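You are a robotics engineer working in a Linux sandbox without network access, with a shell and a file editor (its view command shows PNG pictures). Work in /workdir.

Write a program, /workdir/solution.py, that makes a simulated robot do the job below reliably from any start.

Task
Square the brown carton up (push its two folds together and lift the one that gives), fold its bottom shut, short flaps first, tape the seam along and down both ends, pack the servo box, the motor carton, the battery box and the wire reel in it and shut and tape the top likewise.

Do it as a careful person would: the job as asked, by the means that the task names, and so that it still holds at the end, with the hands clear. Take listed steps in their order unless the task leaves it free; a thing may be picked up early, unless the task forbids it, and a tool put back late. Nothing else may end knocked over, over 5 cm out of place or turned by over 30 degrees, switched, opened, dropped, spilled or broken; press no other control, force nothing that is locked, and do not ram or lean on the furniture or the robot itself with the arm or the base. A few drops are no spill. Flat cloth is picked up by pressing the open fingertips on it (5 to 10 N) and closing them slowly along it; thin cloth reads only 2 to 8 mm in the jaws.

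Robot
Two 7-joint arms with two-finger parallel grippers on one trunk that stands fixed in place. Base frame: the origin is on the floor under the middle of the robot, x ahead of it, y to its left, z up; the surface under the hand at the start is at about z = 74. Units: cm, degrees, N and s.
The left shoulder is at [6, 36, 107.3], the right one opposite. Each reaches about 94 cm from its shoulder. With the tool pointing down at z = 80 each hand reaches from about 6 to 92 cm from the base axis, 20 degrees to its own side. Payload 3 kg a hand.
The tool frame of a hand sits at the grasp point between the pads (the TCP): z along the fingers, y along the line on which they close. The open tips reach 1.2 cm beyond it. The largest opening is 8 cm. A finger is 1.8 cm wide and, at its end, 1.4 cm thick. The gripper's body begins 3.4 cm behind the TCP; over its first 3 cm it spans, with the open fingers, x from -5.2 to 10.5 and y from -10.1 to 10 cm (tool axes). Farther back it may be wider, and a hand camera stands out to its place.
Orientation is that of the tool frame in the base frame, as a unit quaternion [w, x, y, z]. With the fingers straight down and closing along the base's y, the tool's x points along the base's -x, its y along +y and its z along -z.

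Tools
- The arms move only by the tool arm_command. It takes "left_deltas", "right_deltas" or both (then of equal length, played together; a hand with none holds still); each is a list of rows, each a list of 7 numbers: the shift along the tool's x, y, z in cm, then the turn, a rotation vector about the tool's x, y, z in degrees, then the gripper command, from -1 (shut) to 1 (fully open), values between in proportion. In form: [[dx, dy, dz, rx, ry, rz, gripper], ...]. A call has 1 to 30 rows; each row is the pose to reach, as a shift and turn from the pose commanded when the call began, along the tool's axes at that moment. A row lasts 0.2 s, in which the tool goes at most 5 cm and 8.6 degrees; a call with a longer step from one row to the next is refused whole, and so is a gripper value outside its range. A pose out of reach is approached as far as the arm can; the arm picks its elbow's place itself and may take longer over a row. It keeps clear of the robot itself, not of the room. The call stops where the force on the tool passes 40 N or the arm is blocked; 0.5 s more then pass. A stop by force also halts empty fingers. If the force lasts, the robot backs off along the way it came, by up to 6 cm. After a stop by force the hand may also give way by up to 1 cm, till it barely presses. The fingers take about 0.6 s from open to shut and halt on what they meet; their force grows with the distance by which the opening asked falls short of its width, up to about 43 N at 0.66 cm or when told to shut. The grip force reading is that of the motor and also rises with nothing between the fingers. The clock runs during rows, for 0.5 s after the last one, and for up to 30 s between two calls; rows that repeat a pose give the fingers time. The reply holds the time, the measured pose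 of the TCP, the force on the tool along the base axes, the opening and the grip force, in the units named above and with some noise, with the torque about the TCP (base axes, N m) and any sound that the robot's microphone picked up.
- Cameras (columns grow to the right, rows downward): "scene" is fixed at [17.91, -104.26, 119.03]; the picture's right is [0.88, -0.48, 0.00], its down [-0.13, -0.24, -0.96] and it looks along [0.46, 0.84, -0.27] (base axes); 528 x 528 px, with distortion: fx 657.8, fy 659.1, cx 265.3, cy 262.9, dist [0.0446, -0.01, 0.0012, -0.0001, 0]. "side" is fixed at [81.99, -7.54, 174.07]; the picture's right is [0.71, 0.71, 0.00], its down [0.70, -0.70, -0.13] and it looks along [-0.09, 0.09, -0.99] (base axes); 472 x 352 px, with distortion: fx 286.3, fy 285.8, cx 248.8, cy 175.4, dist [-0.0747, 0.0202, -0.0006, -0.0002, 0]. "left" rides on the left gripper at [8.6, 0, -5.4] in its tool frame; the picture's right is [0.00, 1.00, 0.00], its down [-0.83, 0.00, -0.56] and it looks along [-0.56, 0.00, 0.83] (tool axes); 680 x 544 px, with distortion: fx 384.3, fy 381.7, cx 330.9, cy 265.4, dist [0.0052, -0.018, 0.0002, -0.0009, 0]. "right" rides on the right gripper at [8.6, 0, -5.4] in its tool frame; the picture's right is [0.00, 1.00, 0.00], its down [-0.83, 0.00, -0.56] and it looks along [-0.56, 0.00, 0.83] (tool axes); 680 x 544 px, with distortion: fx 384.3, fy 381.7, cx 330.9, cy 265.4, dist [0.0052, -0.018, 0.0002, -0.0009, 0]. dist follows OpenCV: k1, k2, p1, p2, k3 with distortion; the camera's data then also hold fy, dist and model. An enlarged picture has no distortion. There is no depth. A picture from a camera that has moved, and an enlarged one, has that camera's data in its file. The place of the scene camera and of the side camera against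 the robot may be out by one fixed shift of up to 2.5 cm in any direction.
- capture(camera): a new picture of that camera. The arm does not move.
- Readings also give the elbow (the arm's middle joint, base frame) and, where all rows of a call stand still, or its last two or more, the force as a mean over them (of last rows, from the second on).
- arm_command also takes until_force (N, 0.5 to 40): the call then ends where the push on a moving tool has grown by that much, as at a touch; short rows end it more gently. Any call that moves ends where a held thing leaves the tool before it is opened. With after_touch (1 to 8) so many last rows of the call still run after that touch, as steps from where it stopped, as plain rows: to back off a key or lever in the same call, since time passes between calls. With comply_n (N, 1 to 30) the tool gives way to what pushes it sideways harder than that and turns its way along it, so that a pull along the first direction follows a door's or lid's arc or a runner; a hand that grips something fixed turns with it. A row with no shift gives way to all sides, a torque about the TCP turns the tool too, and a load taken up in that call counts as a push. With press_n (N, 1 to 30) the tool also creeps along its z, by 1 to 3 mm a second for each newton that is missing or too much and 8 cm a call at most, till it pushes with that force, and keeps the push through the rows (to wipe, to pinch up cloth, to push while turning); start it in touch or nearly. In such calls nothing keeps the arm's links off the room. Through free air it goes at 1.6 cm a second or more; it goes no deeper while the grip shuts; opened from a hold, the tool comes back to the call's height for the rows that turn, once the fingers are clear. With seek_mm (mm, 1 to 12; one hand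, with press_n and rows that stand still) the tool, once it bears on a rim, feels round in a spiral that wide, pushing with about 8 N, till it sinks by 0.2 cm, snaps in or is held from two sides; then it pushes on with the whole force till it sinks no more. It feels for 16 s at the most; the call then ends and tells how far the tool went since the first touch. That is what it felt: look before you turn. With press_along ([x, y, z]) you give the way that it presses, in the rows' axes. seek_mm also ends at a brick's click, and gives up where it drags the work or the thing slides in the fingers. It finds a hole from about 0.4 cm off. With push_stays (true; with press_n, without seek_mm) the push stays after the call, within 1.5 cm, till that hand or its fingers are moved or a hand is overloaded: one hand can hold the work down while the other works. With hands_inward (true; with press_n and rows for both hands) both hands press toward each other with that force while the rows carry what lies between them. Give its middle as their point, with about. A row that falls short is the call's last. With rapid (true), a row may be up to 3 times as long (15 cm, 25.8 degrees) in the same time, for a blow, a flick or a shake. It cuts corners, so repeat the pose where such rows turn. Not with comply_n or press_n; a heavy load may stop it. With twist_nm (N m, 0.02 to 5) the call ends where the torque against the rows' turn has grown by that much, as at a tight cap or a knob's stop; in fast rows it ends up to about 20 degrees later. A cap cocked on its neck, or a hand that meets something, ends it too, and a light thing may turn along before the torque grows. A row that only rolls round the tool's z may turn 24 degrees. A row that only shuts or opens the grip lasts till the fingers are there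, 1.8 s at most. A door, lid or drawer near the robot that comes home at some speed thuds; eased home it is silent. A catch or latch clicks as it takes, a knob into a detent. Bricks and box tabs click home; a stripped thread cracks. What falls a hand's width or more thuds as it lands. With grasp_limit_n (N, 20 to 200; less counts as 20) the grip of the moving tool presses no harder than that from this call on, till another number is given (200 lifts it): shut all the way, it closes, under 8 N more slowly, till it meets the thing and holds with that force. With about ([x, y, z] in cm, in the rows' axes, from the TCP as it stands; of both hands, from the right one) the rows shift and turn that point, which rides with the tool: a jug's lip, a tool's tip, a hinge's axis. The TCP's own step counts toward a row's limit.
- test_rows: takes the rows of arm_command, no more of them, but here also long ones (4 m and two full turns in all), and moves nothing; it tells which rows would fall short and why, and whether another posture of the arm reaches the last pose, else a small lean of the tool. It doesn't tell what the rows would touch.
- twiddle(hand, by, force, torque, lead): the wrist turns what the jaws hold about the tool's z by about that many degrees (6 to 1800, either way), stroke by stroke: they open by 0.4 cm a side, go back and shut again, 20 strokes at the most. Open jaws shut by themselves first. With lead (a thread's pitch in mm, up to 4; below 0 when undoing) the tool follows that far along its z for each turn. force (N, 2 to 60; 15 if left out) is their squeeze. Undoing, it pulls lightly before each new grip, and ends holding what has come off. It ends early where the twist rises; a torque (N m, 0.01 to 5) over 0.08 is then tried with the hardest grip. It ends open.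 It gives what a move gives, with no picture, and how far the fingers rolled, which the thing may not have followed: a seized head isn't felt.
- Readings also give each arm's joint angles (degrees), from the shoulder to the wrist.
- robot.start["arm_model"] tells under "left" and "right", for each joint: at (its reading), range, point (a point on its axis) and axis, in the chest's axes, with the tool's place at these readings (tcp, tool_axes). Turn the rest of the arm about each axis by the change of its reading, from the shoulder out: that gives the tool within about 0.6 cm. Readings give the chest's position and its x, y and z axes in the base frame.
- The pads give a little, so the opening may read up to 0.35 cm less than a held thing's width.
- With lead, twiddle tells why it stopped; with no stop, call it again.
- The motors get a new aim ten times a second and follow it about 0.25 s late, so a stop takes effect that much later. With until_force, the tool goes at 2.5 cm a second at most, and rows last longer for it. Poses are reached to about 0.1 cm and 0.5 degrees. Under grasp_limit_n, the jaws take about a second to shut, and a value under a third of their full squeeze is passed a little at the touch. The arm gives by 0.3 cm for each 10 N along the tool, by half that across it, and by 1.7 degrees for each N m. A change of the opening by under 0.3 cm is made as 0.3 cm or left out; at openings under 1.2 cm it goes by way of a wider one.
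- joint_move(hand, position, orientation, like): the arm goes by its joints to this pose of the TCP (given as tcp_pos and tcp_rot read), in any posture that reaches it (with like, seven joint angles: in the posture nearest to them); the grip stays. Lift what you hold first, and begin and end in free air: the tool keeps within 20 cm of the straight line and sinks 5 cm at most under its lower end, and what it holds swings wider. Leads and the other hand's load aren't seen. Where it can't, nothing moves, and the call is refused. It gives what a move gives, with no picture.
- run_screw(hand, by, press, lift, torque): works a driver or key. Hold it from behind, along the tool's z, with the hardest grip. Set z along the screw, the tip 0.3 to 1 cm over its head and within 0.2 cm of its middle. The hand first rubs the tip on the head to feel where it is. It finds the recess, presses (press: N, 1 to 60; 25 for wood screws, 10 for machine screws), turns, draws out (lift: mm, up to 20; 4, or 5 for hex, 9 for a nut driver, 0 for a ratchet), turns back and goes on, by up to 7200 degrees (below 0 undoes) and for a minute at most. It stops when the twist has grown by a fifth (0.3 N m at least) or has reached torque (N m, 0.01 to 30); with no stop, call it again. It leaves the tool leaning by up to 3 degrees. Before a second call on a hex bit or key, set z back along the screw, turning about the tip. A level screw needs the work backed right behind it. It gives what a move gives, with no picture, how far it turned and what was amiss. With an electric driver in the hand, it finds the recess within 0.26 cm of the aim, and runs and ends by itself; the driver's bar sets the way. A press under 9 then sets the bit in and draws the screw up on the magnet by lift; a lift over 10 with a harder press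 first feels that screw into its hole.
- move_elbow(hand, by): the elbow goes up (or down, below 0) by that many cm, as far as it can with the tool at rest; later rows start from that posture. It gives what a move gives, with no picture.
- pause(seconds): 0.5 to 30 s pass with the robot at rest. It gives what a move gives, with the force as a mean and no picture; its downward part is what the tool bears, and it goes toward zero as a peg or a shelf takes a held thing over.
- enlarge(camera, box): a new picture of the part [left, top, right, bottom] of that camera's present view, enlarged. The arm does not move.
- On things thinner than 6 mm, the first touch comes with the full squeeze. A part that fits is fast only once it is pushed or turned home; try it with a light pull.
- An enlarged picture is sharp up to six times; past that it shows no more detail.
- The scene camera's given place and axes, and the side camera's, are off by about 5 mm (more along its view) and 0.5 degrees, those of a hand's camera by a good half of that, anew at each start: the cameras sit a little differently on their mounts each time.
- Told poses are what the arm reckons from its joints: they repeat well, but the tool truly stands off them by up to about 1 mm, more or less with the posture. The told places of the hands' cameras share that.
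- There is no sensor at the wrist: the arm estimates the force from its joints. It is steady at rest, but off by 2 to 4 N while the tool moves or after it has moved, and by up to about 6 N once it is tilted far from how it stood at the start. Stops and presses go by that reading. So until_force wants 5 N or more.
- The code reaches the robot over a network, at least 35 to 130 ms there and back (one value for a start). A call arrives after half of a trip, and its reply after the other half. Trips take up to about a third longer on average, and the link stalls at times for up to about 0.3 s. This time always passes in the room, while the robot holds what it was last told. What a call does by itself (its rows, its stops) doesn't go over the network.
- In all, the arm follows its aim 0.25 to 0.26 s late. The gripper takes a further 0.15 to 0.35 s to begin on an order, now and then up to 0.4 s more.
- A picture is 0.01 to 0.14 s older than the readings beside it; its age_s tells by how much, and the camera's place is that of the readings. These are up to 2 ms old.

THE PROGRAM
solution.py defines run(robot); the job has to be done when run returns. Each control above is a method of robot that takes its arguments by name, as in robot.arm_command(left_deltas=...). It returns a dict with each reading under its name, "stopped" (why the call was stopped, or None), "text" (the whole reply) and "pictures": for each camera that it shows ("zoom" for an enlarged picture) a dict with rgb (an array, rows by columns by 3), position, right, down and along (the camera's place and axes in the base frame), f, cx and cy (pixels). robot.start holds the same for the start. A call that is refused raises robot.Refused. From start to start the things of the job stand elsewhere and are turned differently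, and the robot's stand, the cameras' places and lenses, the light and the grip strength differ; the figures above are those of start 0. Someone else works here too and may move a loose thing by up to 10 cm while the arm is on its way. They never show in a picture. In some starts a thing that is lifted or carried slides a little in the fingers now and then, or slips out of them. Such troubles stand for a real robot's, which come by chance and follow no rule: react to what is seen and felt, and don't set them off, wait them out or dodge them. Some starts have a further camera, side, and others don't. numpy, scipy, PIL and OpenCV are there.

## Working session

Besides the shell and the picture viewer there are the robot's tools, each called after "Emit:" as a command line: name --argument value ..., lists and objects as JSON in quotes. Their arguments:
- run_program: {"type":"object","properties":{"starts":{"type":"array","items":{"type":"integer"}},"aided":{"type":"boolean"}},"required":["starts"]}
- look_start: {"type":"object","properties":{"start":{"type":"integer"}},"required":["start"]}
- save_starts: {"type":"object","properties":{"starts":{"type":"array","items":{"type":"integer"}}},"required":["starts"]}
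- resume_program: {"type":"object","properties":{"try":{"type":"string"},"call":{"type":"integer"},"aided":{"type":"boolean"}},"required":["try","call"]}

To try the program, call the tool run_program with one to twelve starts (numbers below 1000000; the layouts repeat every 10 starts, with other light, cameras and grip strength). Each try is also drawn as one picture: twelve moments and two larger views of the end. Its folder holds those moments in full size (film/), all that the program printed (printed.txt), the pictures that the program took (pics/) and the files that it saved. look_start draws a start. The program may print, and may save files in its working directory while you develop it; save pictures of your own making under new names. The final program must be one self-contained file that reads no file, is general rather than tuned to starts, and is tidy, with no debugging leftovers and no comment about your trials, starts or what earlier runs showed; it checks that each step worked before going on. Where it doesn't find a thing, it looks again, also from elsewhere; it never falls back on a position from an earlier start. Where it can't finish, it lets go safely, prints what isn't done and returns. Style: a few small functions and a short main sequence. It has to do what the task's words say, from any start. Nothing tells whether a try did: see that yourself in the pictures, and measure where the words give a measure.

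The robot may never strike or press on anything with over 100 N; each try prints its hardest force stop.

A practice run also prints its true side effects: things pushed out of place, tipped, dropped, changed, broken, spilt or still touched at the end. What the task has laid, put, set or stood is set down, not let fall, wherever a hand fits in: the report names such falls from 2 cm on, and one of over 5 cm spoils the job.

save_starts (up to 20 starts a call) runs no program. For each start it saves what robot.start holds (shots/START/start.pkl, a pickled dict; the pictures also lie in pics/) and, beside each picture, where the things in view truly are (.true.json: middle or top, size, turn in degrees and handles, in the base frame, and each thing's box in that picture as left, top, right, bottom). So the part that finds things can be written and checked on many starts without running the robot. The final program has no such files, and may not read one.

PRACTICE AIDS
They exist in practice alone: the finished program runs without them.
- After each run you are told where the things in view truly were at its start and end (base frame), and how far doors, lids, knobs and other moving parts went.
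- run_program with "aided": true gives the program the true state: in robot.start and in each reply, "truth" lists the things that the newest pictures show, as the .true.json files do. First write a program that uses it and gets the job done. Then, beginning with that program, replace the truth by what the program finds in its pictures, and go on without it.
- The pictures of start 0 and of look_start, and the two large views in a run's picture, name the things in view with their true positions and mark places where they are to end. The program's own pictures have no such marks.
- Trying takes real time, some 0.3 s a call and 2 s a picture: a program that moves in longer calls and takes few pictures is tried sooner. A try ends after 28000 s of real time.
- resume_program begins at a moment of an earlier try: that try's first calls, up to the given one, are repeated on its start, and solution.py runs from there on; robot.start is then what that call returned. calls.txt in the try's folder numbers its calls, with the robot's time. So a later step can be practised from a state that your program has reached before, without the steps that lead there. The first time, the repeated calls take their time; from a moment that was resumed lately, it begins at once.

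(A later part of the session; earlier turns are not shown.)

```bash
cd /workdir && ls && ls runs | tail -5 && cat dev/lib.py && cat dev/e.py
```

```text
__pycache__
dev
pics
runs
shots
solution.py
start0
tmp
024_start7
025_start7
026_start7
027_start7
028_start7
import numpy as np, cv2, os, sys, pickle
from scipy.spatial.transform import Rotation as Rot
from PIL import Image
np.set_printoptions(precision=2, suppress=True, linewidth=200, formatter={'float': lambda v: f'{round(v, 2)+0:g}'})
X, Y, Z = np.eye(3)
DOWN = np.diag([-1., 1, -1])
HANDS = ('left', 'right')
def vec(*v): return np.array(v, float)
def unit(v):
    v = np.asarray(v, float); return v/np.linalg.norm(v)
def rot(axis, deg): return Rot.from_rotvec(unit(axis)*np.radians(deg)).as_matrix()
def rotvec(R): return Rot.from_matrix(R).as_rotvec(degrees=True)
def axes(z, x):
    z = unit(z); x = unit(x - z*(z@x)); return np.column_stack([x, np.cross(z, x), z])
def pose(p=(0, 0, 0), R=np.eye(3)):
    T = np.eye(4); T[:3, :3] = R; T[:3, 3] = p; return T
def at(T, p): return np.asarray(p, float)@T[:3, :3].T + T[:3, 3]
inv = np.linalg.inv
def shifted(T, d): return pose(d)@T
def blend(A, B, t):
    w = rotvec(A[:3, :3].T@B[:3, :3])
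    return pose(A[:3, 3]*(1-t)+B[:3, 3]*t, A[:3, :3]@Rot.from_rotvec(w*t, degrees=True).as_matrix())
def apart(A, B): return np.linalg.norm(A[:3, 3]-B[:3, 3]), np.linalg.norm(rotvec(A[:3, :3].T@B[:3, :3]))
def project(pic, P):
    d = np.atleast_2d(P)-pic['position']
    x = d@pic['right']/(d@pic['along']); y = d@pic['down']/(d@pic['along'])
    k1, k2, p1, p2, k3 = pic.get('dist', np.zeros(5)); r2 = x*x+y*y
    f = 1+k1*r2+k2*r2**2+k3*r2**3
    xd = x*f+2*p1*x*y+p2*(r2+2*x*x); yd = y*f+p1*(r2+2*y*y)+2*p2*x*y
    return np.column_stack([pic['cx']+pic['f']*xd, pic['cy']+pic.get('fy', pic['f'])*yd])
def rays(pic, uv):
    K = np.array([[pic['f'], 0, pic['cx']], [0, pic.get('fy', pic['f']), pic['cy']], [0, 0, 1]], float)
    n = cv2.undistortPoints(np.asarray(uv, float).reshape(-1, 1, 2), K, np.asarray(pic.get('dist', np.zeros(5)), float)).reshape(-1, 2)
    return n[:, :1]*pic['right']+n[:, 1:]*pic['down']+pic['along']
def onz(pic, uv, z):
    d = rays(pic, uv); return pic['position']+d*((z-pic['position'][2])/d[:, 2])[:, None]
KNOWN = None
class Bot:
    def __init__(s, robot):
        s.r = robot; s.last = robot.start; s.calls = 0; s.truth = {}; s.quiet = False
        s.aim = {h: s.tcp(h) for h in HANDS}
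        s.gap = {h: s.last[h+'_finger_gap'] if s.last[h+'_gripper_force'] < 5 else 0 for h in HANDS}
        s.note(robot.start)
    def note(s, r):
        for t in r.get('truth') or []: s.truth[t['name']] = t
    def call(s, name, **kw):
        r = getattr(s.r, name)(**kw); s.last = {**s.last, **r}; s.calls += 1; s.note(r); return r
    def tcp(s, h):
        q = s.last[h+'_tcp_rot']
        return pose(s.last[h+'_tcp_pos'], Rot.from_quat([q[1], q[2], q[3], q[0]]).as_matrix())
    def force(s, h): return np.array(s.last[h+'_force'], float)
    def move(s, left=None, right=None, gap=None, step=4.0, turn=7.5, tag='', **kw):
        ways = {h: [w] if isinstance(w, np.ndarray) else list(w) for h, w in zip(HANDS, (left, right)) if w is not None}
        n = max(map(len, ways.values()))
        ways = {h: [s.aim[h]]+w+w[-1:]*(n-len(w)) for h, w in ways.items()}
        gaps = {h: np.broadcast_to(s.gap[h] if gap is None else gap[h] if isinstance(gap, dict) else gap, n) for h in ways}
        rows = []; opening = []
        for i in range(n):
            k = int(max(1, *(np.ceil(np.max(np.divide(apart(w[i], w[i+1]), (step, turn)))-1e-6) for w in ways.values())))
            rows += [{h: blend(w[i], w[i+1], (j+1)/k) for h, w in ways.items()} for j in range(k)]
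            opening += [{h: float(gaps[h][i]) for h in ways}]*k
        s.gap.update(opening[-1])
        for i in range(0, len(rows), 30):
            part = rows[i:i+30]; args = {}
            for h in ways:
                rel = [inv(s.aim[h])@r[h] for r in part]
                args[h+'_deltas'] = [[*map(float, T[:3, 3]), *map(float, rotvec(T[:3, :3])), g[h]/4-1] for T, g in zip(rel, opening[i:])]
            r = s.call('arm_command', **args, **kw)
            extra = [l[:260] for l in r['text'].split('\n') if not l.startswith(('left_', 'right_', 'time_s', 'chest', 'left joints allow', 'right joints allow', 'stops so far'))]
            reset = 'now the measured' in r['text'] or 'out of reach' in r['text']
            ok = not r['stopped'] and not reset
            msg = ''
            for h in ways:
                d, a = apart(part[-1][h], s.tcp(h))
                lost = d > 1+0.08*np.linalg.norm(s.force(h))
                if lost and ok: print('LOST?', r['text'])
                s.aim[h] = s.tcp(h) if not ok or lost or 'press_n' in kw or 'comply_n' in kw else part[-1][h]
                msg += f" {h[0].upper()}{s.tcp(h)[:3, 3].round(1)} F{s.force(h).round(0)} g{r[h+'_finger_gap']:.1f}" + (f" off {d:.1f},{a:.0f}" if d > .3 or a > 1.5 else '')
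            if not s.quiet or not ok: print(f"#{s.calls} {tag}{msg}", *extra)
            if not ok: return False
        return True
    def go(s, h, T, **kw): return s.move(**{h: T}, **kw)
    def grip(s, h, gap, **kw): return s.go(h, s.aim[h], gap=gap, **kw)
    def snap(s, cam, name=None, box=None):
        r = s.call('capture', camera=cam) if box is None else s.call('enlarge', camera=cam, box=[int(v) for v in box])
        pic = r['pictures'][cam if box is None else 'zoom']
        if name:
            Image.fromarray(pic['rgb']).save(name+'.png'); pickle.dump(pic, open(name+'.pkl', 'wb'))
        return pic
    def angles(s):
        return ' '.join(f"{''.join(w[0] for w in n.split()[2:])}={t['now']+0:.0f}" for n, t in sorted(s.truth.items()) if 'now' in t) + f" body {s.truth['brown carton']['centre']} yaw {s.truth['brown carton']['yaw']} tilt {s.truth['brown carton']['tilt']}"
def zoom_at(b, pic, cam, P, half, name):
    u, v = project(pic, P)[0]; h, w = pic['rgb'].shape[:2]
    u = np.clip(u, half, w-half); v = np.clip(v, half, h-half)
    return b.snap(cam, name, [u-half, v-half, u+half, v+half])
def down(yaw): return rot(Z, yaw)@DOWN
RL, RR = down(90), down(-90)
E = (0.9, 0, 1.2)
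def tipat(C, p, R, tip=(0, 0, 1.2)): return C@pose(vec(*p)-R@vec(*tip), R)
def state(b, n=None): b.snap('scene', n); print('   ', b.angles(), b.last['left_elbow'], b.last['right_elbow'])
def sweep(b, ps, **kw): return b.move([p[0] for p in ps], [p[1] for p in ps], **kw)
def find_flat(b):
    t = b.truth['brown carton']
    return pose([*t['centre'][:2], 74], rot(Z, t['yaw']+90))
def find_lying(b):
    t = b.truth['brown carton back wall']['centre']
    return pose(t, rot(Z, b.truth['brown carton']['yaw']+90)@rot(Y, -90))@pose((-7.67, 0, 0))
def find_standing(b):
    b.snap('scene'); w = {k: vec(*b.truth['brown carton'+k]['centre']) for k in ('', ' back wall', ' left wall', ' right wall')}
    d = w[' left wall']-w[' right wall']
    return pose([*np.mean(list(w.values()), 0)[:2], 74], rot(Z, (np.degrees(np.arctan2(d[1], d[0]))-90+20) % 180-20))
def square(b, top=132):
    C = find_flat(b)
    Rl, Rr = rot(X, -12)@RL, rot(X, 20)@RR
    t = lambda p, R: tipat(C, p, R, E)
    b.move(t((0, 3, 10), RL), t((0, -20, 10), RR), gap=4)
    b.move(t((0, 3, 2), RL), t((0, -20, 2), RR), gap=4)
    b.move(t((0, 3, .6), RL), t((0, -20, .8), RR), step=.4)
    b.move(t((-7, 6, .6), RL), t((-7, -17, .8), RR), step=.8)
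    b.move(t((-7, 6, 4), RL), t((-7, -17, 4), RR)); state(b); C = find_flat(b)
    b.move(t((0, 12, 3), Rl), t((0, -27, 2), Rr), gap=4)
    b.move(t((0, 12, .45), Rl), t((0, -27, .8), Rr), step=2)
    def hands(th, d, rho=None, lift=None):
        rho = np.interp(th, [30, 90, 145], [0, 30, 42]) if rho is None else rho; al = th-rho
        H2 = vec(0, -11, .35+(np.interp(th, [8, 30], [.05, .8]) if lift is None else lift))
        H1 = H2+22*rot(X, rho)@Y; H3 = H2-15*rot(X, -al)@Y; dia = unit(H1-H3)
        return (t(H1-d*dia, rot(X, -max(np.interp(al, [10, 45, 60, 103], [12, 25, 38, 75]), 12))@RL),
                t(H3+d*dia, rot(X, np.interp(th, [10, 60], [20, 35]))@RR))
    sq = lambda a: np.interp(a, [10, 30, 90], [.9, .55, .35])
    sweep(b, [hands(2, .9)], step=.3)
    for a0, a1 in [(2, 40), (40, top)]:
        sweep(b, [hands(a, sq(a)) for a in np.linspace(a0, a1, 11)[1:]], step=1); state(b)
    b.call('pause', seconds=15)
    sweep(b, [hands(a, sq(a)) for a in np.linspace(top, 105, 6)[1:]]+[hands(105, .3, rho=r, lift=.2) for r in np.linspace(33, 15, 6)], step=1); state(b)
    sweep(b, [hands(a, .3, rho=r, lift=.2) for a, r in zip(np.linspace(105, 88, 6), np.linspace(15, 3, 6))], step=.6); state(b)
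    b.move(shifted(b.aim['left'], (0, 2.5, 1)), shifted(b.aim['right'], (0, -2, 1.5)), step=.6); state(b)
    b.move(pose(b.aim['left'][:3, 3]*(1, 1, 0)+(0, 2, 100), RL), pose((55, -30, 105), down(-45)))
    state(b)
def rest(b, hands=HANDS):
    home = {'left': pose((54, 28, 108), down(-45)), 'right': pose((54, -28, 108), down(45))}
    b.move(**{h: home[h] for h in hands})
    for h in hands:
        q = Rot.from_matrix(home[h][:3, :3]).as_quat(); sg = 1 if h == 'left' else -1
        if abs(b.last[h+'_joint angles'][2]) > 15:
            r = b.call('joint_move', hand=h, position=list(home[h][:3, 3]), orientation=list(q[[3, 0, 1, 2]]), like=[-9*sg, -8, 0, 128, 0, 61, -35])
            print('rest', h, r[h+'_joint angles'], r['time_s'])
def turn_up(b, K, zc):
    """lying tube -> standing at K"""
    B0 = find_lying(b)
    grip = pose((7.67, 0, 10.4), down(90))
    G0 = B0@grip
    rest(b); b.move(right=[pose((55, -20, 105), down(45)), pose((48, -8, 100), rot(Y, -40)@down(90)), shifted(G0, (-6, 0, 0))], gap=4)
    b.go('right', G0, step=2); b.grip('right', 0); state(b)
    B1 = pose((K[0, 3], K[1, 3], 74+zc))
    way = [shifted(blend(B0, B1, u), (0, 0, 7*np.sin(np.pi*min(u*.85+.1, 1))+2*u))@grip for u in np.linspace(0, 1, 9)]
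    B2 = K@pose((0, 0, zc), rot(Z, 180))
    b.move(right=[shifted(G0, (0, 0, 2))]+way, step=2, turn=6)
    b.move(right=[shifted(blend(B1, B2, u), (0, 0, 2))@grip for u in np.linspace(0, 1, 8)], step=2, turn=6)
    b.move(right=B2@grip, step=.5)
    b.grip('right', 4); b.move(right=shifted(b.aim['right'], (0, 0, 9))); state(b, 'stood')
PSI = 70
def flap_point(o, half, zh, a, r, off):
    a = np.radians(a)
    return o*(half-r*np.sin(a)+off*np.cos(a))+Z*(zh+r*np.cos(a)+off*np.sin(a))
def shorts(b, K, zc):
    gap = lambda a: np.interp(a, [-15, 60], [2, 8])
    def hands(a, r, up=0):
        out = []
        for sg, yaw in ((1, 180), (-1, 0)):
            R = rot(X, -sg*np.interp(a, [30, 70], [0, 8]))@down(yaw)
            ty = -sg*np.sign(R[1, 1])
            out.append(tipat(K, flap_point(sg*Y, 11.18, zc+4.65, a, r, .95)+up*Z, R, (0, ty*(gap(a)/2+.7), .5)))
        return out
    up = hands(-15, 5.5, up=6)
    sweep(b, [[shifted(up[0], K[:3, :3]@(14, 0, 0)), shifted(up[1], K[:3, :3]@(-10, 0, 0))], up, hands(-15, 5.5)], gap=2)
    aa = np.linspace(-15, 148, 17)
    sweep(b, [hands(a, np.interp(a, [40, 110, 148], [5.5, 4.2, 3.6])) for a in aa], gap=gap(aa), step=1.2); state(b, 'short')
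    b.call('pause', seconds=5)
    sweep(b, [hands(a, 3.6) for a in np.linspace(148, 70, 5)[1:]]+[hands(70, 3.6, up=9)], step=2); state(b)
def longs(b, K, zc):
    def hands(a, r, up=0, out=0):
        return [tipat(K, flap_point(sg*X, 7.67, zc+5.1, a, r, 1.2)+up*Z+out*sg*X, rot(Y, sg*np.interp(a, [0, 70], (8, 28)))@down(yaw), (0, 0, .3)) for sg, yaw in ((1, 180), (-1, 0))]
    up = hands(-12, 6, up=5)
    sweep(b, [[shifted(up[0], K[:3, :3]@(0, 13, 0)), shifted(up[1], K[:3, :3]@(0, -13, 0))], up, hands(-12, 6)], gap=5)
    sweep(b, [hands(a, np.interp(a, [30, 80], [6, 4.6])) for a in np.linspace(-12, 93, 13)[1:]], step=1.2); state(b, 'long')
    b.call('pause', seconds=8)
    sweep(b, [hands(a, 4.6) for a in np.linspace(90, 30, 4)[1:]]+[hands(20, 4.6, up=8, out=8)], step=2); state(b)
ROLLER = vec(14.15, -5.05, 0)
HOLD = pose((-3.6, -1.85, 0), DOWN)
def gun_at(K, s, z, lean):
    R = rot(X, -lean)@np.column_stack([-Z, -Y, -X])
    return tipat(K, (0, s, z), R, ROLLER)@HOLD
def find_gun(b):
    pic = b.snap('right', 'gun')
    im = cv2.GaussianBlur(pic['rgb'], (0, 0), 1).astype(float)+5
    red = ((im[..., 0] > 2*im[..., 1]) & (im[..., 2] > .7*im[..., 1])).astype(np.uint8)
    n, lab, st, _ = cv2.connectedComponentsWithStats(cv2.morphologyEx(red, cv2.MORPH_CLOSE, np.ones((3, 3))))
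    hub = handle = None
    for i in np.argsort(-st[1:, 4])[:2]+1:
        c = max(cv2.findContours((lab == i).astype(np.uint8), cv2.RETR_EXTERNAL, cv2.CHAIN_APPROX_NONE)[0], key=len)[:, 0]
        mid, size, _ = cv2.minAreaRect(onz(pic, c, 79.3)[:, :2].astype(np.float32))
        if max(size) < 1.5*min(size): hub = vec(*mid)
        else: handle = vec(*cv2.minAreaRect(onz(pic, c, 77.8)[:, :2].astype(np.float32))[0])
    d = hub-handle; R = rot(Z, np.degrees(np.arctan2(d[1], d[0])-np.arctan2(2.7, 12.5)))
    return pose(vec(*hub, 76.9)-R@(3.7, .85, 0), R)
def take_gun(b, K, top):
    b.move(right=[pose((62, -36, 116), down(0))], gap=6)
    G = find_gun(b); print(G)
    b.move(right=[shifted(G@HOLD, (0, 0, 6))]); b.move(right=G@HOLD, step=2); b.grip('right', 0)
    b.move(right=shifted(G@HOLD, (-2, 0, 14)), step=2)
    S = gun_at(K, -16, top+3, -10)
    b.move(right=[pose((66, -38, 108), S[:3, :3]), shifted(S, K[:3, :3]@(-15, 0, 0)), S])
    return G
def look(b, K, s, z, name):
    state(b); print('      M', K[:3, :3].T@b.last['right_moment'], 'F', K[:3, :3].T@b.force('right'), b.last['right_joint angles'])
    p = b.snap('scene'); zoom_at(b, p, 'scene', at(K, (0, s, z)), 70, name)
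    for n, t in b.truth.items():
        if 'tape' in n and 'handles' in t:
            c, h = at(inv(K), t['centre']), at(inv(K), t['handles'][0]); d = h-c
            g = np.degrees(np.arctan2(d[1], d[2]))-10.9
            print('      gun lean %.0f roller' % g, c+rot(X, -g)@(0, 5.05, -14.15))
        elif 'tape' in n: print(t)
def tape(b, K, zc):
    top = zc+5.28
    rest(b); K = find_standing(b); print(K)
    G = take_gun(b, K, top)
    press = lambda s, dz, lean=20: tipat(K, (0, s, top+dz), rot(X, -lean)@down(-90), E)
    hold = lambda n, dz: tipat(K, (n, 0, top+dz), rot(Y, 40)@down(180), E)
    run = lambda *way, **kw: b.move(right=[gun_at(K, s, top+z, l) for s, z, l in way], **kw)
    b.move(left=[press(5, 10), press(5, 5)], gap=6); b.move(left=press(5, -.5), step=1)
    run((-14, -5, -22), step=2)
    run((-11.85, -5, -22), step=.5); look(b, K, -12, top-5, f't1_{zc}')
    run((-11.85, -1.5, -22), step=.5)
    run((-12.15, 0, -22), (-11.65, 1.1, -22), (-10, .9, -22), (-7, .8, -22), step=.5)
    b.move(left=[press(5, 5), blend(press(5, 6), hold(12, 6), .6), hold(10, 5), hold(5.5, 2)]); state(b)
    b.move(left=[hold(5.5, -.6)], step=1)
    run((-2, .8, -12), (11, .8, -8), (13.8, .8, 0), step=1)
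    run((13.8, .3, 60), (13.4, -1.6, 62), step=1, turn=5)
    run((11.7, -1.6, 62), (11.7, -5.5, 62), step=.5); look(b, K, 11, top-3, f't7_{zc}')
    run((11.9, -5.5, 38), step=.5, turn=3); look(b, K, 11, top-3, f't8_{zc}')
    run((16, -5, 40), step=1)
    b.move(left=[hold(5.5, 5), hold(20, 10)]); state(b)
    S = gun_at(K, 16, top+3, 10)
    b.move(right=[S, shifted(S, (0, -22, 0)), pose((62, -38, 108), gun_at(K, 0, 0, 0)[:3, :3]), shifted(G@HOLD, (-2, 0, 14)), shifted(G@HOLD, (0, 0, 2))])
    b.move(right=shifted(G@HOLD, (0, 0, .1)), step=.5); b.grip('right', 6); b.move(right=shifted(G@HOLD, (0, 0, 15)))
    rest(b)
def flip(b):
    K = find_standing(b)
    def hands(turn, z, tilt, n):
        C = K@pose((0, 0, z), rot(X, turn)); out = []
        for sg in (1, -1):
            e = .9*np.sign(tilt)
            out.append(tipat(C, (sg*n, 0, -e), axes(-sg*X, -Z)@rot(Y, -tilt), (e, 0, 1.2)))
        return out
    sweep(b, [hands(0, 26, -60, 20), hands(0, 12.6, -28, 11)], gap=8); state(b, 'f0')
    sweep(b, [hands(0, 12.6, -28, 7.3)], step=.5); state(b, 'f1')
    sweep(b, [hands(0, 19, -28, 7.3)], step=1.5)
    sweep(b, [hands(SPIN*a, 19, -28+58*a/180, 7.3) for a in np.linspace(0, 90, 13)[1:]]); state(b, 'f2')
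    sweep(b, [hands(SPIN*a, 19, -28+58*a/180, 7.3) for a in np.linspace(90, 180, 13)[1:]]); state(b, 'f3')
    sweep(b, [hands(SPIN*180, 7, 30, 7.3)], step=1.5); sweep(b, [hands(SPIN*180, 5.3, 30, 7.3)], step=.5); state(b, 'f4')
    sweep(b, [hands(SPIN*180, 5.5, 30, 10)], step=1)
    sweep(b, [hands(SPIN*180, 24, 60, 18)])
    rest(b); state(b, 'f5')
SPIN = 1
def splay(b, K, zc):
    def hands(a, r, up=0):
        return [tipat(K, flap_point(sg*X, 7.67, zc+5.1, a, r, -1.2)+up*Z, rot(Y, sg*np.interp(-a, [0, 90], (12, -5)))@down(yaw), (0, 0, .3)) for sg, yaw in ((1, 180), (-1, 0))]
    sweep(b, [hands(8, 6.3, up=8), hands(8, 6.3)], gap=5, step=2); state(b, 's0')
    sweep(b, [hands(a, np.interp(-a, [20, 80], [6.3, 5.5])) for a in np.linspace(8, -108, 14)[1:]], step=1.2); state(b, 's1')
    b.call('pause', seconds=5)
    sweep(b, [hands(a, 5.5) for a in np.linspace(-108, -40, 4)[1:]]+[hands(-40, 5.5, up=10)], step=2); state(b, 's2')
    rest(b)
ITEMS = {'servo box': 3.4, 'battery box': 3.2, 'motor carton': 3., 'wire reel': 3.2}
def pack(b, K):
    for i, (name, h) in enumerate(ITEMS.items()):
        t = b.truth[name]; side = (1, -1)[i % 2]; floor = .35+3.3*(i//2)
        yaw = (t['yaw']+150) % 180-150 if name != 'wire reel' else -60
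        P = tipat(pose((*t['centre'][:2], 74.4), rot(Z, yaw)), (0, 0, h-.6), DOWN, (0, 0, 0))
        b.move(left=[shifted(P, (0, 0, 14)), shifted(P, (0, 0, 5))], gap=7.5); b.move(left=P, step=1.5); b.grip('left', 0, grasp_limit_n=20)
        b.move(left=shifted(P, (0, 0, 12)))
        Q = tipat(K, (2.1*side, 0, floor+h-.6+.8), down(90+90*side)@rot(Y, 26), (0, 0, 0))
        back = -Q[:3, 2]*4+Z*14
        b.move(left=[pose((60, 20, 102), down(-60)), shifted(Q, back), shifted(Q, -Q[:3, 2]*2.5+Z*5)]); state(b, f'p{i}a')
        b.move(left=Q, step=1); state(b, f'p{i}b'); b.grip('left', 7)
        b.move(left=[shifted(Q, -Q[:3, 2]*2.5+Z*5), shifted(Q, back)]); b.snap('left', f'p{i}c')
        b.move(left=pose((60, 20, 102), down(-60)))
def run(robot):
    b = Bot(robot)
    square(b)
    K = pose((64.3, -8, 74), rot(Z, PSI))
    turn_up(b, K, 12.6)
    rest(b); K = find_standing(b); print(K)
    shorts(b, K, 12.6)
    longs(b, K, 12.6)
    tape(b, K, 12.6)
    flip(b)
    K = find_standing(b); print(K)
    splay(b, K, 5.28)
    K = find_standing(b); print(K)
    pack(b, K)
```

```bash
cd /workdir && ls runs/028_start7 && cat runs/028_start7/printed.txt | cut -c1-220 | sed -n 60,200p
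```

```text
calls.txt
f0.pkl
f0.png
f1.pkl
f1.png
f2.pkl
f2.png
f3.pkl
f3.png
f4.pkl
f4.png
f5.pkl
f5.png
film
film.png
gun.pkl
gun.png
log.pkl
long.pkl
long.png
p0a.pkl
p0a.png
p0b.pkl
p0b.png
p0c.pkl
p0c.png
p1a.pkl
p1a.png
p1b.pkl
p1b.png
p1c.pkl
p1c.png
p2a.pkl
p2a.png
p2b.pkl
p2b.png
p2c.pkl
p2c.png
p3a.pkl
p3a.png
p3b.pkl
p3b.png
p3c.pkl
p3c.png
pics
printed.txt
s0.pkl
s0.png
s1.pkl
s1.png
s2.pkl
s2.png
short.pkl
short.png
solution.py
stood.pkl
stood.png
t1_12.6.pkl
t1_12.6.png
t7_12.6.pkl
t7_12.6.png
t8_12.6.pkl
t8_12.6.png
#54  R[68.2 -40.9 77] F[1 2 1] g6.0
#55  R[68.2 -40.9 76.9] F[1 1 3] g2.2
#56  R[66.2 -40.8 90.8] F[1 0 -4] g2.2
#57  R[86.5 -16.1 111.8] F[3 3 -2] g2.2
#58  L[61.3 -6.9 98.4] F[-1 1 0] g6.0
#59  L[61.4 -6.9 93.4] F[0 1 11] g5.9 off 0.6,0
#60  R[87.7 -16.5 102.1] F[4 4 0] g2.2
#61  R[85.9 -16 102.3] F[10 1 0] g2.2 off 0.3,2
    bbf=90 btf=1 bw=90 fbf=90 ftf=1 lbf=90 ltf=0 lw=90 rbf=90 rtf=0 rw=90 body [68.1, -1.2, 86.6] yaw 160.0 tilt 90 [24.7, 24.2, 131.28] [35.6, -37.91, 120.99]
      M [-0.91 0.34 0.54] F [4.6 -9.39 0.3] [-8.5, 51.1, 17.4, 73.1, 92.0, 63.8, 74.1]
      gun lean -21 roller [-0.04 -12.28 12.64]
#65  R[85.9 -15.9 105.7] F[8 1 0] g2.2 off 0.2,2 heard: rip, rip
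#66  R[81.2 -14.2 108.4] F[8 2 10] g2.2 off 0.4,0 heard: rip, rip
#67  L[67.5 -3.1 95.4] F[-1 1 -1] g6.0
    bbf=90 btf=1 bw=91 fbf=90 ftf=1 lbf=90 ltf=0 lw=89 rbf=90 rtf=0 rw=89 body [68.1, -1.2, 86.6] yaw 160.0 tilt 90 [34.9, 36.58, 122.5] [31.5, -37.89, 127.71]
#69  L[67.5 -3.2 93.4] F[-3 2 12] g6.0 off 0.6,0
#70  R[55.6 -4.8 110.4] F[4 2 -1] g2.2 heard: rip, rip, rip, rip
#71  R[39.6 1 101.4] F[5 2 1] g2.2
#72  R[40.9 0.6 97.5] F[-6 6 2] g2.2 off 0.4,2 heard: rip, rip
    bbf=90 btf=1 bw=91 fbf=90 ftf=1 lbf=90 ltf=0 lw=89 rbf=90 rtf=0 rw=89 body [68.4, -1.1, 86.6] yaw 161.0 tilt 90 [35.41, 36.4, 121.5] [14.61, -31.5, 138.5]
      M [0.97 0.33 0.78] F [3.96 7.83 2] [-4.6, 3.2, 38.4, 155.5, 140.8, 71.6, -48.5]
      gun lean 59 roller [0.18 12.42 11.56]
#76  R[46.3 -1.4 102.2] F[-1 4 -2] g2.2 heard: snap
    bbf=90 btf=1 bw=91 fbf=90 ftf=1 lbf=90 ltf=0 lw=89 rbf=90 rtf=0 rw=89 body [68.4, -1.1, 86.6] yaw 162.0 tilt 90 [35.41, 36.4, 121.5] [12.38, -32.02, 139.1]
      M [0.93 0.61 0.78] F [3.36 1.87 -1.5] [-7.0, -1.6, 35.2, 150.5, 133.7, 68.2, -14.3]
      gun lean 36 roller [0.07 12.61 11.77]
#80  R[42 0.1 102.5] F[4 4 -2] g2.2
#81  L[72.4 10.5 103.4] F[-1 0 -1] g6.0
    bbf=90 btf=1 bw=91 fbf=90 ftf=1 lbf=90 ltf=0 lw=89 rbf=90 rtf=0 rw=89 body [68.3, -1.1, 86.6] yaw 162.0 tilt 90 [33.01, 41.52, 124.9] [8.52, -31.1, 139.51]
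#83  R[65.5 -40.4 93.8] F[2 1 -5] g2.2
#84  R[68.2 -40.8 78.8] F[1 1 -3] g2.2
#85  R[68.2 -40.9 77] F[1 0 -1] g2.2
#86  R[68.2 -40.9 77] F[2 0 2] g6.0
#87  R[68.2 -40.8 91.9] F[1 0 0] g6.0
#88  L[54 28 108] F[0 -1 0] g6.0 R[54 -28 108] F[1 1 0] g6.0
rest left [0.4, -10.8, 8.6, 129.5, 2.0, 61.1, -37.0] 187.6
#91  L[69.7 3.5 87.3] F[0 0 -2] g8.0 R[61.8 -20.2 87.3] F[2 2 2] g8.0
    bbf=90 btf=1 bw=91 fbf=90 ftf=1 lbf=90 ltf=0 lw=89 rbf=90 rtf=0 rw=89 body [68.3, -1.1, 86.6] yaw 162.0 tilt 90 [36.2, 35.3, 119.73] [26.4, -35.3, 132.82]
#93  L[68.8 0.5 87.3] F[2 10 -2] g8.0 off 0.6,0 R[62.8 -17.2 87.2] F[0 -6 2] g8.0 off 0.5,0
    bbf=90 btf=1 bw=91 fbf=90 ftf=1 lbf=90 ltf=0 lw=89 rbf=90 rtf=0 rw=89 body [68.3, -1.0, 86.6] yaw 161.0 tilt 90 [36.09, 34.12, 119.8] [27.1, -34.31, 132.19]
#95  L[68.6 0.2 93.7] F[1 4 -4] g8.0 R[62.9 -16.9 93.6] F[1 -3 1] g8.0
#96  L[68.7 0.2 93.1] F[2 9 1] g8.0 off 0.6,1 R[63 -16.9 93.1] F[1 -7 8] g7.9 off 0.5,1
    bbf=90 btf=0 bw=91 fbf=90 ftf=0 lbf=90 ltf=0 lw=89 rbf=90 rtf=0 rw=89 body [64.0, 0.4, 86.6] yaw 161.0 tilt 90 [36.91, 35.7, 117.99] [27.7, -37.7, 131.59]
#98  L[68.4 0 93.7] F[-1 1 -3] g8.0 R[62.9 -16.7 93.7] F[1 2 2] g8.0
    bbf=90 btf=0 bw=91 fbf=90 ftf=1 lbf=90 ltf=0 lw=89 rbf=90 rtf=0 rw=89 body [56.7, 2.9, 86.6] yaw 164.0 tilt 90 [33.31, 30.79, 124.4] [23.29, -35.3, 134.98]
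#100  L[69.1 0.1 92.9] F[0 1 2] g8.0 off 11.2,3 R[63 -16.8 91.2] F[4 3 1] g8.0 off 9.5,0 stopped in row 4 (left hand): the force on the tool passed its limit at 55 N (the readings are from after the stop); the commanded 
#101  L[69.2 0 92.8] F[1 2 2] g8.0 off 12.8,4 R[63 -16.8 89.6] F[3 3 4] g8.0 off 9.6,0 stopped in row 6 (left hand): the force on the tool passed its limit at 49 N (the readings are from after the stop); the commanded po
    bbf=90 btf=1 bw=91 fbf=90 ftf=-0 lbf=90 ltf=0 lw=89 rbf=90 rtf=0 rw=89 body [56.6, 2.9, 86.6] yaw 165.0 tilt 90 [34.39, 30.79, 122.61] [25.9, -35.61, 133.22]
#103  L[69.4 0 92.6] F[-1 1 -3] g8.0 off 12.6,4 R[62.9 -17.2 88.1] F[2 2 2] g8.0 off 8.2,0 stopped in row 4 (left hand): the force on the tool passed its limit at 54 N (the readings are from after the stop); the commande
#104  L[71.9 10.2 99.6] F[0 -2 0] g8.0 R[59.6 -26.8 99.5] F[1 1 -1] g8.0
#105  L[53.9 28.1 108] F[1 0 0] g8.0 R[54 -28 108.1] F[2 1 -1] g8.0
    bbf=90 btf=1 bw=91 fbf=90 ftf=-0 lbf=90 ltf=0 lw=89 rbf=90 rtf=0 rw=89 body [56.7, 2.8, 86.6] yaw 165.0 tilt 90 [7.89, 35.29, 139.9] [8.09, -34.9, 139.88]
[[0.26 -0.96 0 54.55]
 [0.96 0.26 0 -4.58]
 [0 0 1 74]
 [0 0 0 1]]
#108  L[56.3 0.9 93.3] F[0 -2 4] g5.0 off 2.5,1 R[53.1 -10 93.3] F[0 2 2] g5.0 off 2.5,0 stopped in row 19 (right hand): the force on the tool passed its limit at 40 N (the readings are from after the stop); the commande
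    bbf=90 btf=1 bw=91 fbf=90 ftf=-1 lbf=90 ltf=0 lw=89 rbf=90 rtf=0 rw=89 body [56.7, 2.8, 86.6] yaw 165.0 tilt 90 [22.7, 28.22, 134.29] [17.1, -31.31, 137.6]
#110  L[56.5 0.9 93.3] F[-1 0 7] g5.0 off 11.8,17 R[53.2 -10.1 93.2] F[1 2 6] g5.0 off 11.9,18 stopped in row 4 (right hand): the force on the tool passed its limit at 48 N (the readings are from after the stop); the com
    bbf=90 btf=1 bw=91 fbf=90 ftf=-1 lbf=90 ltf=0 lw=89 rbf=90 rtf=0 rw=89 body [56.7, 2.7, 86.7] yaw 165.0 tilt 90 [22.8, 28.3, 134.2] [17.2, -31.3, 137.59]
#113  L[56.7 1.1 93.2] F[1 0 6] g5.0 off 7.8,5 R[53.1 -10.6 93.2] F[-1 3 3] g5.0 off 7.6,6 stopped in row 3 (left hand): the force on the tool passed its limit at 63 N (the readings are from after the stop); the commande
    bbf=90 btf=2 bw=91 fbf=90 ftf=-1 lbf=90 ltf=0 lw=89 rbf=90 rtf=0 rw=89 body [56.8, 2.7, 86.6] yaw 165.0 tilt 90 [22.8, 28.0, 134.2] [17.1, -31.3, 137.71]
#115  L[54.1 28 107.9] F[-1 -1 1] g5.0 R[54.1 -28 108] F[2 0 1] g5.0
[[0.26 -0.97 0 54.62]
 [0.97 0.26 0 -4.5]
 [0 0 1 74]
 [0 0 0 1]]
#117  L[67.3 36.6 82.3] F[0 0 0] g7.5 off 0.4,1
#118  L[67.3 36.6 77.3] F[0 1 0] g7.5 off 0.4,1
#119  L[67.3 36.6 77.3] F[-1 1 1] g4.4 off 0.4,1
#120  L[67.2 36.6 89.2] F[-1 0 -1] g4.4 off 0.3,1
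#121  L[54.8 -4.4 93.8] F[1 -1 0] g4.4 off 8.6,1 stopped in row 16 (left hand): the force on the tool passed its limit at 40 N (the readings are from after the stop); the commanded pose is now the measured one
    bbf=90 btf=1 bw=91 fbf=90 ftf=-2 lbf=90 ltf=0 lw=89 rbf=90 rtf=0 rw=89 body [56.3, 0.4, 86.6] yaw 164.0 tilt 90 [23.7, 21.09, 130.39] [8.1, -35.11, 139.9]
#123  L[54.8 -4.4 93.4] F[0 -2 4] g4.4 off 15.6,1 stopped in row 4 (left hand): the force on the tool passed its limit at 40 N (the readings are from after the stop); the commanded pose is now the measured one
    bbf=90 btf=1 bw=91 fbf=90 ftf=-2 lbf=90 ltf=0 lw=89 rbf=90 rtf=0 rw=89 body [56.3, 0.4, 86.6] yaw 164.0 tilt 90 [23.9, 21.08, 130.2] [8.1, -35.11, 139.9]
#125  L[54.9 -4.4 93.4] F[0 -1 5] g7.0
#126  L[55.1 -4.6 93.4] F[0 -1 5] g7.0 off 2.2,1 stopped in row 2 (left hand): the force on the tool passed its limit at 48 N (the readings are from after the stop); the commanded pose is now the measured one
#128  L[60 20 102] F[-2 -1 0] g7.0
#129  L[77.2 33.4 82.1] F[-1 0 0] g7.5
#130  L[77.2 33.4 77.1] F[-1 -1 0] g7.5
#131  L[77.2 33.4 77.1] F[0 0 1] g3.6
#132  L[77.1 33.4 89] F[0 1 -1] g3.6
#133  L[54.6 -5.6 86.4] F[-6 2 29] g3.6 off 1.5,3
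    bbf=90 btf=0 bw=91 fbf=90 ftf=-2 lbf=90 ltf=0 lw=89 rbf=90 rtf=0 rw=89 body [55.1, -10.1, 86.6] yaw 167.0 tilt 90 [25.39, 24.1, 130.7] [8.12, -35.08, 139.88]
#135  L[54.6 -6 86.3] F[0 1 -1] g3.6 off 8.5,5 stopped in row 2 (left hand): the force on the tool passed its limit at 52 N (the readings are from after the stop); the commanded pose is now the measured one
    bbf=90 btf=0 bw=91 fbf=90 ftf=-1 lbf=90 ltf=0 lw=89 rbf=90 rtf=0 rw=89 body [55.0, -10.5, 86.6] yaw 167.0 tilt 90 [25.7, 24.31, 130.6] [8.12, -35.08, 139.88]
#137  L[54.7 -5.9 86.3] F[0 2 0] g7.0
#138  L[54.5 -4.7 95.4] F[1 0 -1] g7.0
#140  L[59.8 20 102.3] F[-1 -1 1] g7.0 off 0.4,1
#141  L[69.5 45.3 82.4] F[-1 -1 1] g7.5 off 0.8,1
#142  L[69.5 45.3 77.5] F[0 -1 1] g7.5 off 0.8,1
#143  L[69.5 45.3 77.4] F[0 0 0] g3.9 off 0.8,1
#144  L[69.5 45.2 89.4] F[0 -2 -1] g3.9 off 0.8,1
#145  L[54.9 -3.4 88.1] F[0 -2 1] g3.9
    bbf=90 btf=1 bw=91 fbf=90 ftf=-1 lbf=90 ltf=0 lw=89 rbf=90 rtf=0 rw=89 body [54.8, -11.5, 86.6] yaw 166.0 tilt 90 [25.8, 20.8, 128.41] [8.09, -35.11, 139.89]
#147  L[55.2 -2.4 81.6] F[-5 2 17] g3.9 off 0.8,1 the left wrist leant on something, up to 4 N
    bbf=90 btf=1 bw=91 fbf=90 ftf=-1 lbf=90 ltf=0 lw=89 rbf=90 rtf=0 rw=89 body [54.3, -12.9, 86.6] yaw 167.0 tilt 90 [27.59, 20.09, 125.91] [8.2, -35.1, 139.91]
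#149  L[55.3 -2.4 81.5] F[-1 -2 2] g7.0 off 0.7,1
#150  L[54.8 -4.2 98.5] F[0 0 1] g7.0
#152  L[59.8 20 102.3] F[0 -1 0] g7.0 off 0.4,1
#153  L[79.8 42.3 82.6] F[-1 0 1] g7.5 off 0.8,1
#154  L[79.7 42.4 77.7] F[-1 0 2] g7.5 off 0.9,1
#155  L[79.7 42.4 77.6] F[-1 0 2] g4.9 off 0.9,1
#156  L[79.7 42.3 89.5] F[-1 -1 -2] g4.9 off 0.8,1
#157  L[54.5 -5.3 91.8] F[-2 0 -2] g4.9
#158  L[54.4 -5.4 88.3] F[-1 0 -1] g4.9
    bbf=90 btf=2 bw=91 fbf=90 ftf=-1 lbf=90 ltf=0 lw=89 rbf=90 rtf=0 rw=89 body [54.3, -12.9, 86.6] yaw 167.0 tilt 90 [24.3, 24.49, 131.7] [8.09, -35.09, 139.91]
#160  L[54.2 -6.4 81.4] F[-1 0 6] g4.9 off 0.4,1
    bbf=90 btf=2 bw=91 fbf=90 ftf=-1 lbf=90 ltf=0 lw=89 rbf=90 rtf=0 rw=89 body [54.1, -13.5, 86.7] yaw 167.0 tilt 90 [27.3, 22.51, 128.11] [8.09, -35.09, 139.91]
#162  L[54.2 -6.3 81.4] F[-1 -1 0] g7.0 off 0.4,1 heard: thud
#163  L[54.6 -4.8 98.7] F[0 0 -1] g7.0
#165  L[59.8 20 102.4] F[-2 0 0] g7.0 off 0.4,0
```

```bash
cd /workdir && python3 dev/mont.py tmp/m.png 3 1500 runs/028_start7/f0.png runs/028_start7/f1.png runs/028_start7/f2.png runs/028_start7/f3.png runs/028_start7/f4.png runs/028_start7/f5.png; cat dev/mk.sh; cat dev/mont.py
```

```text
#!/bin/bash
cd /workdir
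R=None; [ -n "$2" ] && R="('$2', $3)"
{ cat ${LIB:-dev/lib.py} $1; echo "RESUME = $R"; cat dev/harness.py; } > solution.py
python3 -m py_compile solution.py
import sys
from PIL import Image
out=sys.argv[1]; cols=int(sys.argv[2]); w=int(sys.argv[3]); fs=sys.argv[4:]
ims=[Image.open(f).convert('RGB') for f in fs]
ims=[im.resize((w,int(im.height*w/im.width)),Image.LANCZOS) for im in ims]
h=max(im.height for im in ims)
W=Image.new('RGB',(w*cols,h*((len(ims)+cols-1)//cols)))
for i,im in enumerate(ims): W.paste(im,((i%cols)*w,(i//cols)*h))
W.save(out)
```

View /workdir/tmp/m.png

```text
read_image /workdir/tmp/m.png failed: ret.returncode=1, ret.stderr=b'convert: the picture is 4500x3000 pixels; each side may be at most 4096\n'
```

```bash
cd /workdir && python3 dev/mont.py tmp/m.png 3 500 runs/028_start7/f0.png runs/028_start7/f1.png runs/028_start7/f2.png runs/028_start7/f3.png runs/028_start7/f4.png runs/028_start7/f5.png; cat dev/harness.py
```

```text
class Recorder:
    def __init__(s, robot, old):
        s._r = robot; s._old = old; s._log = [old[0] if old else ('start', {}, robot.start)]
        s.start = s._log[0][2]; s.Refused = robot.Refused; s._out = sys.stdout
        if len(old) > 1: sys.stdout = open('replayed.txt', 'w')
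    def __getattr__(s, name):
        def f(**kw):
            i = len(s._log)
            if i < len(s._old):
                n, k, r = s._old[i]
                assert n == name, ('replay differs', i, n, name)
                if name == 'arm_command':
                    for key in ('left_deltas', 'right_deltas'):
                        if (key in k) != (key in kw) or key in k and np.abs(np.array(k[key][-1])-kw[key][-1]).max() > .3: print('replay rows differ at', i, file=s._out)
                if i == len(s._old)-1: sys.stdout = s._out
            else:
                try: r = getattr(s._r, name)(**kw)
                except s.Refused as e: r = ('refused', str(e))
            s._log.append((name, kw, r))
            if isinstance(r, tuple): raise s.Refused(r[1])
            return r
        return f
_run = run
def run(robot):
    old = pickle.load(open(f'../{RESUME[0]}/log.pkl', 'rb'))[:RESUME[1]+1] if RESUME else []
    rec = Recorder(robot, old)
    try: _run(rec)
    finally:
        sys.stdout = rec._out
        pickle.dump(rec._log, open('log.pkl', 'wb'))
```

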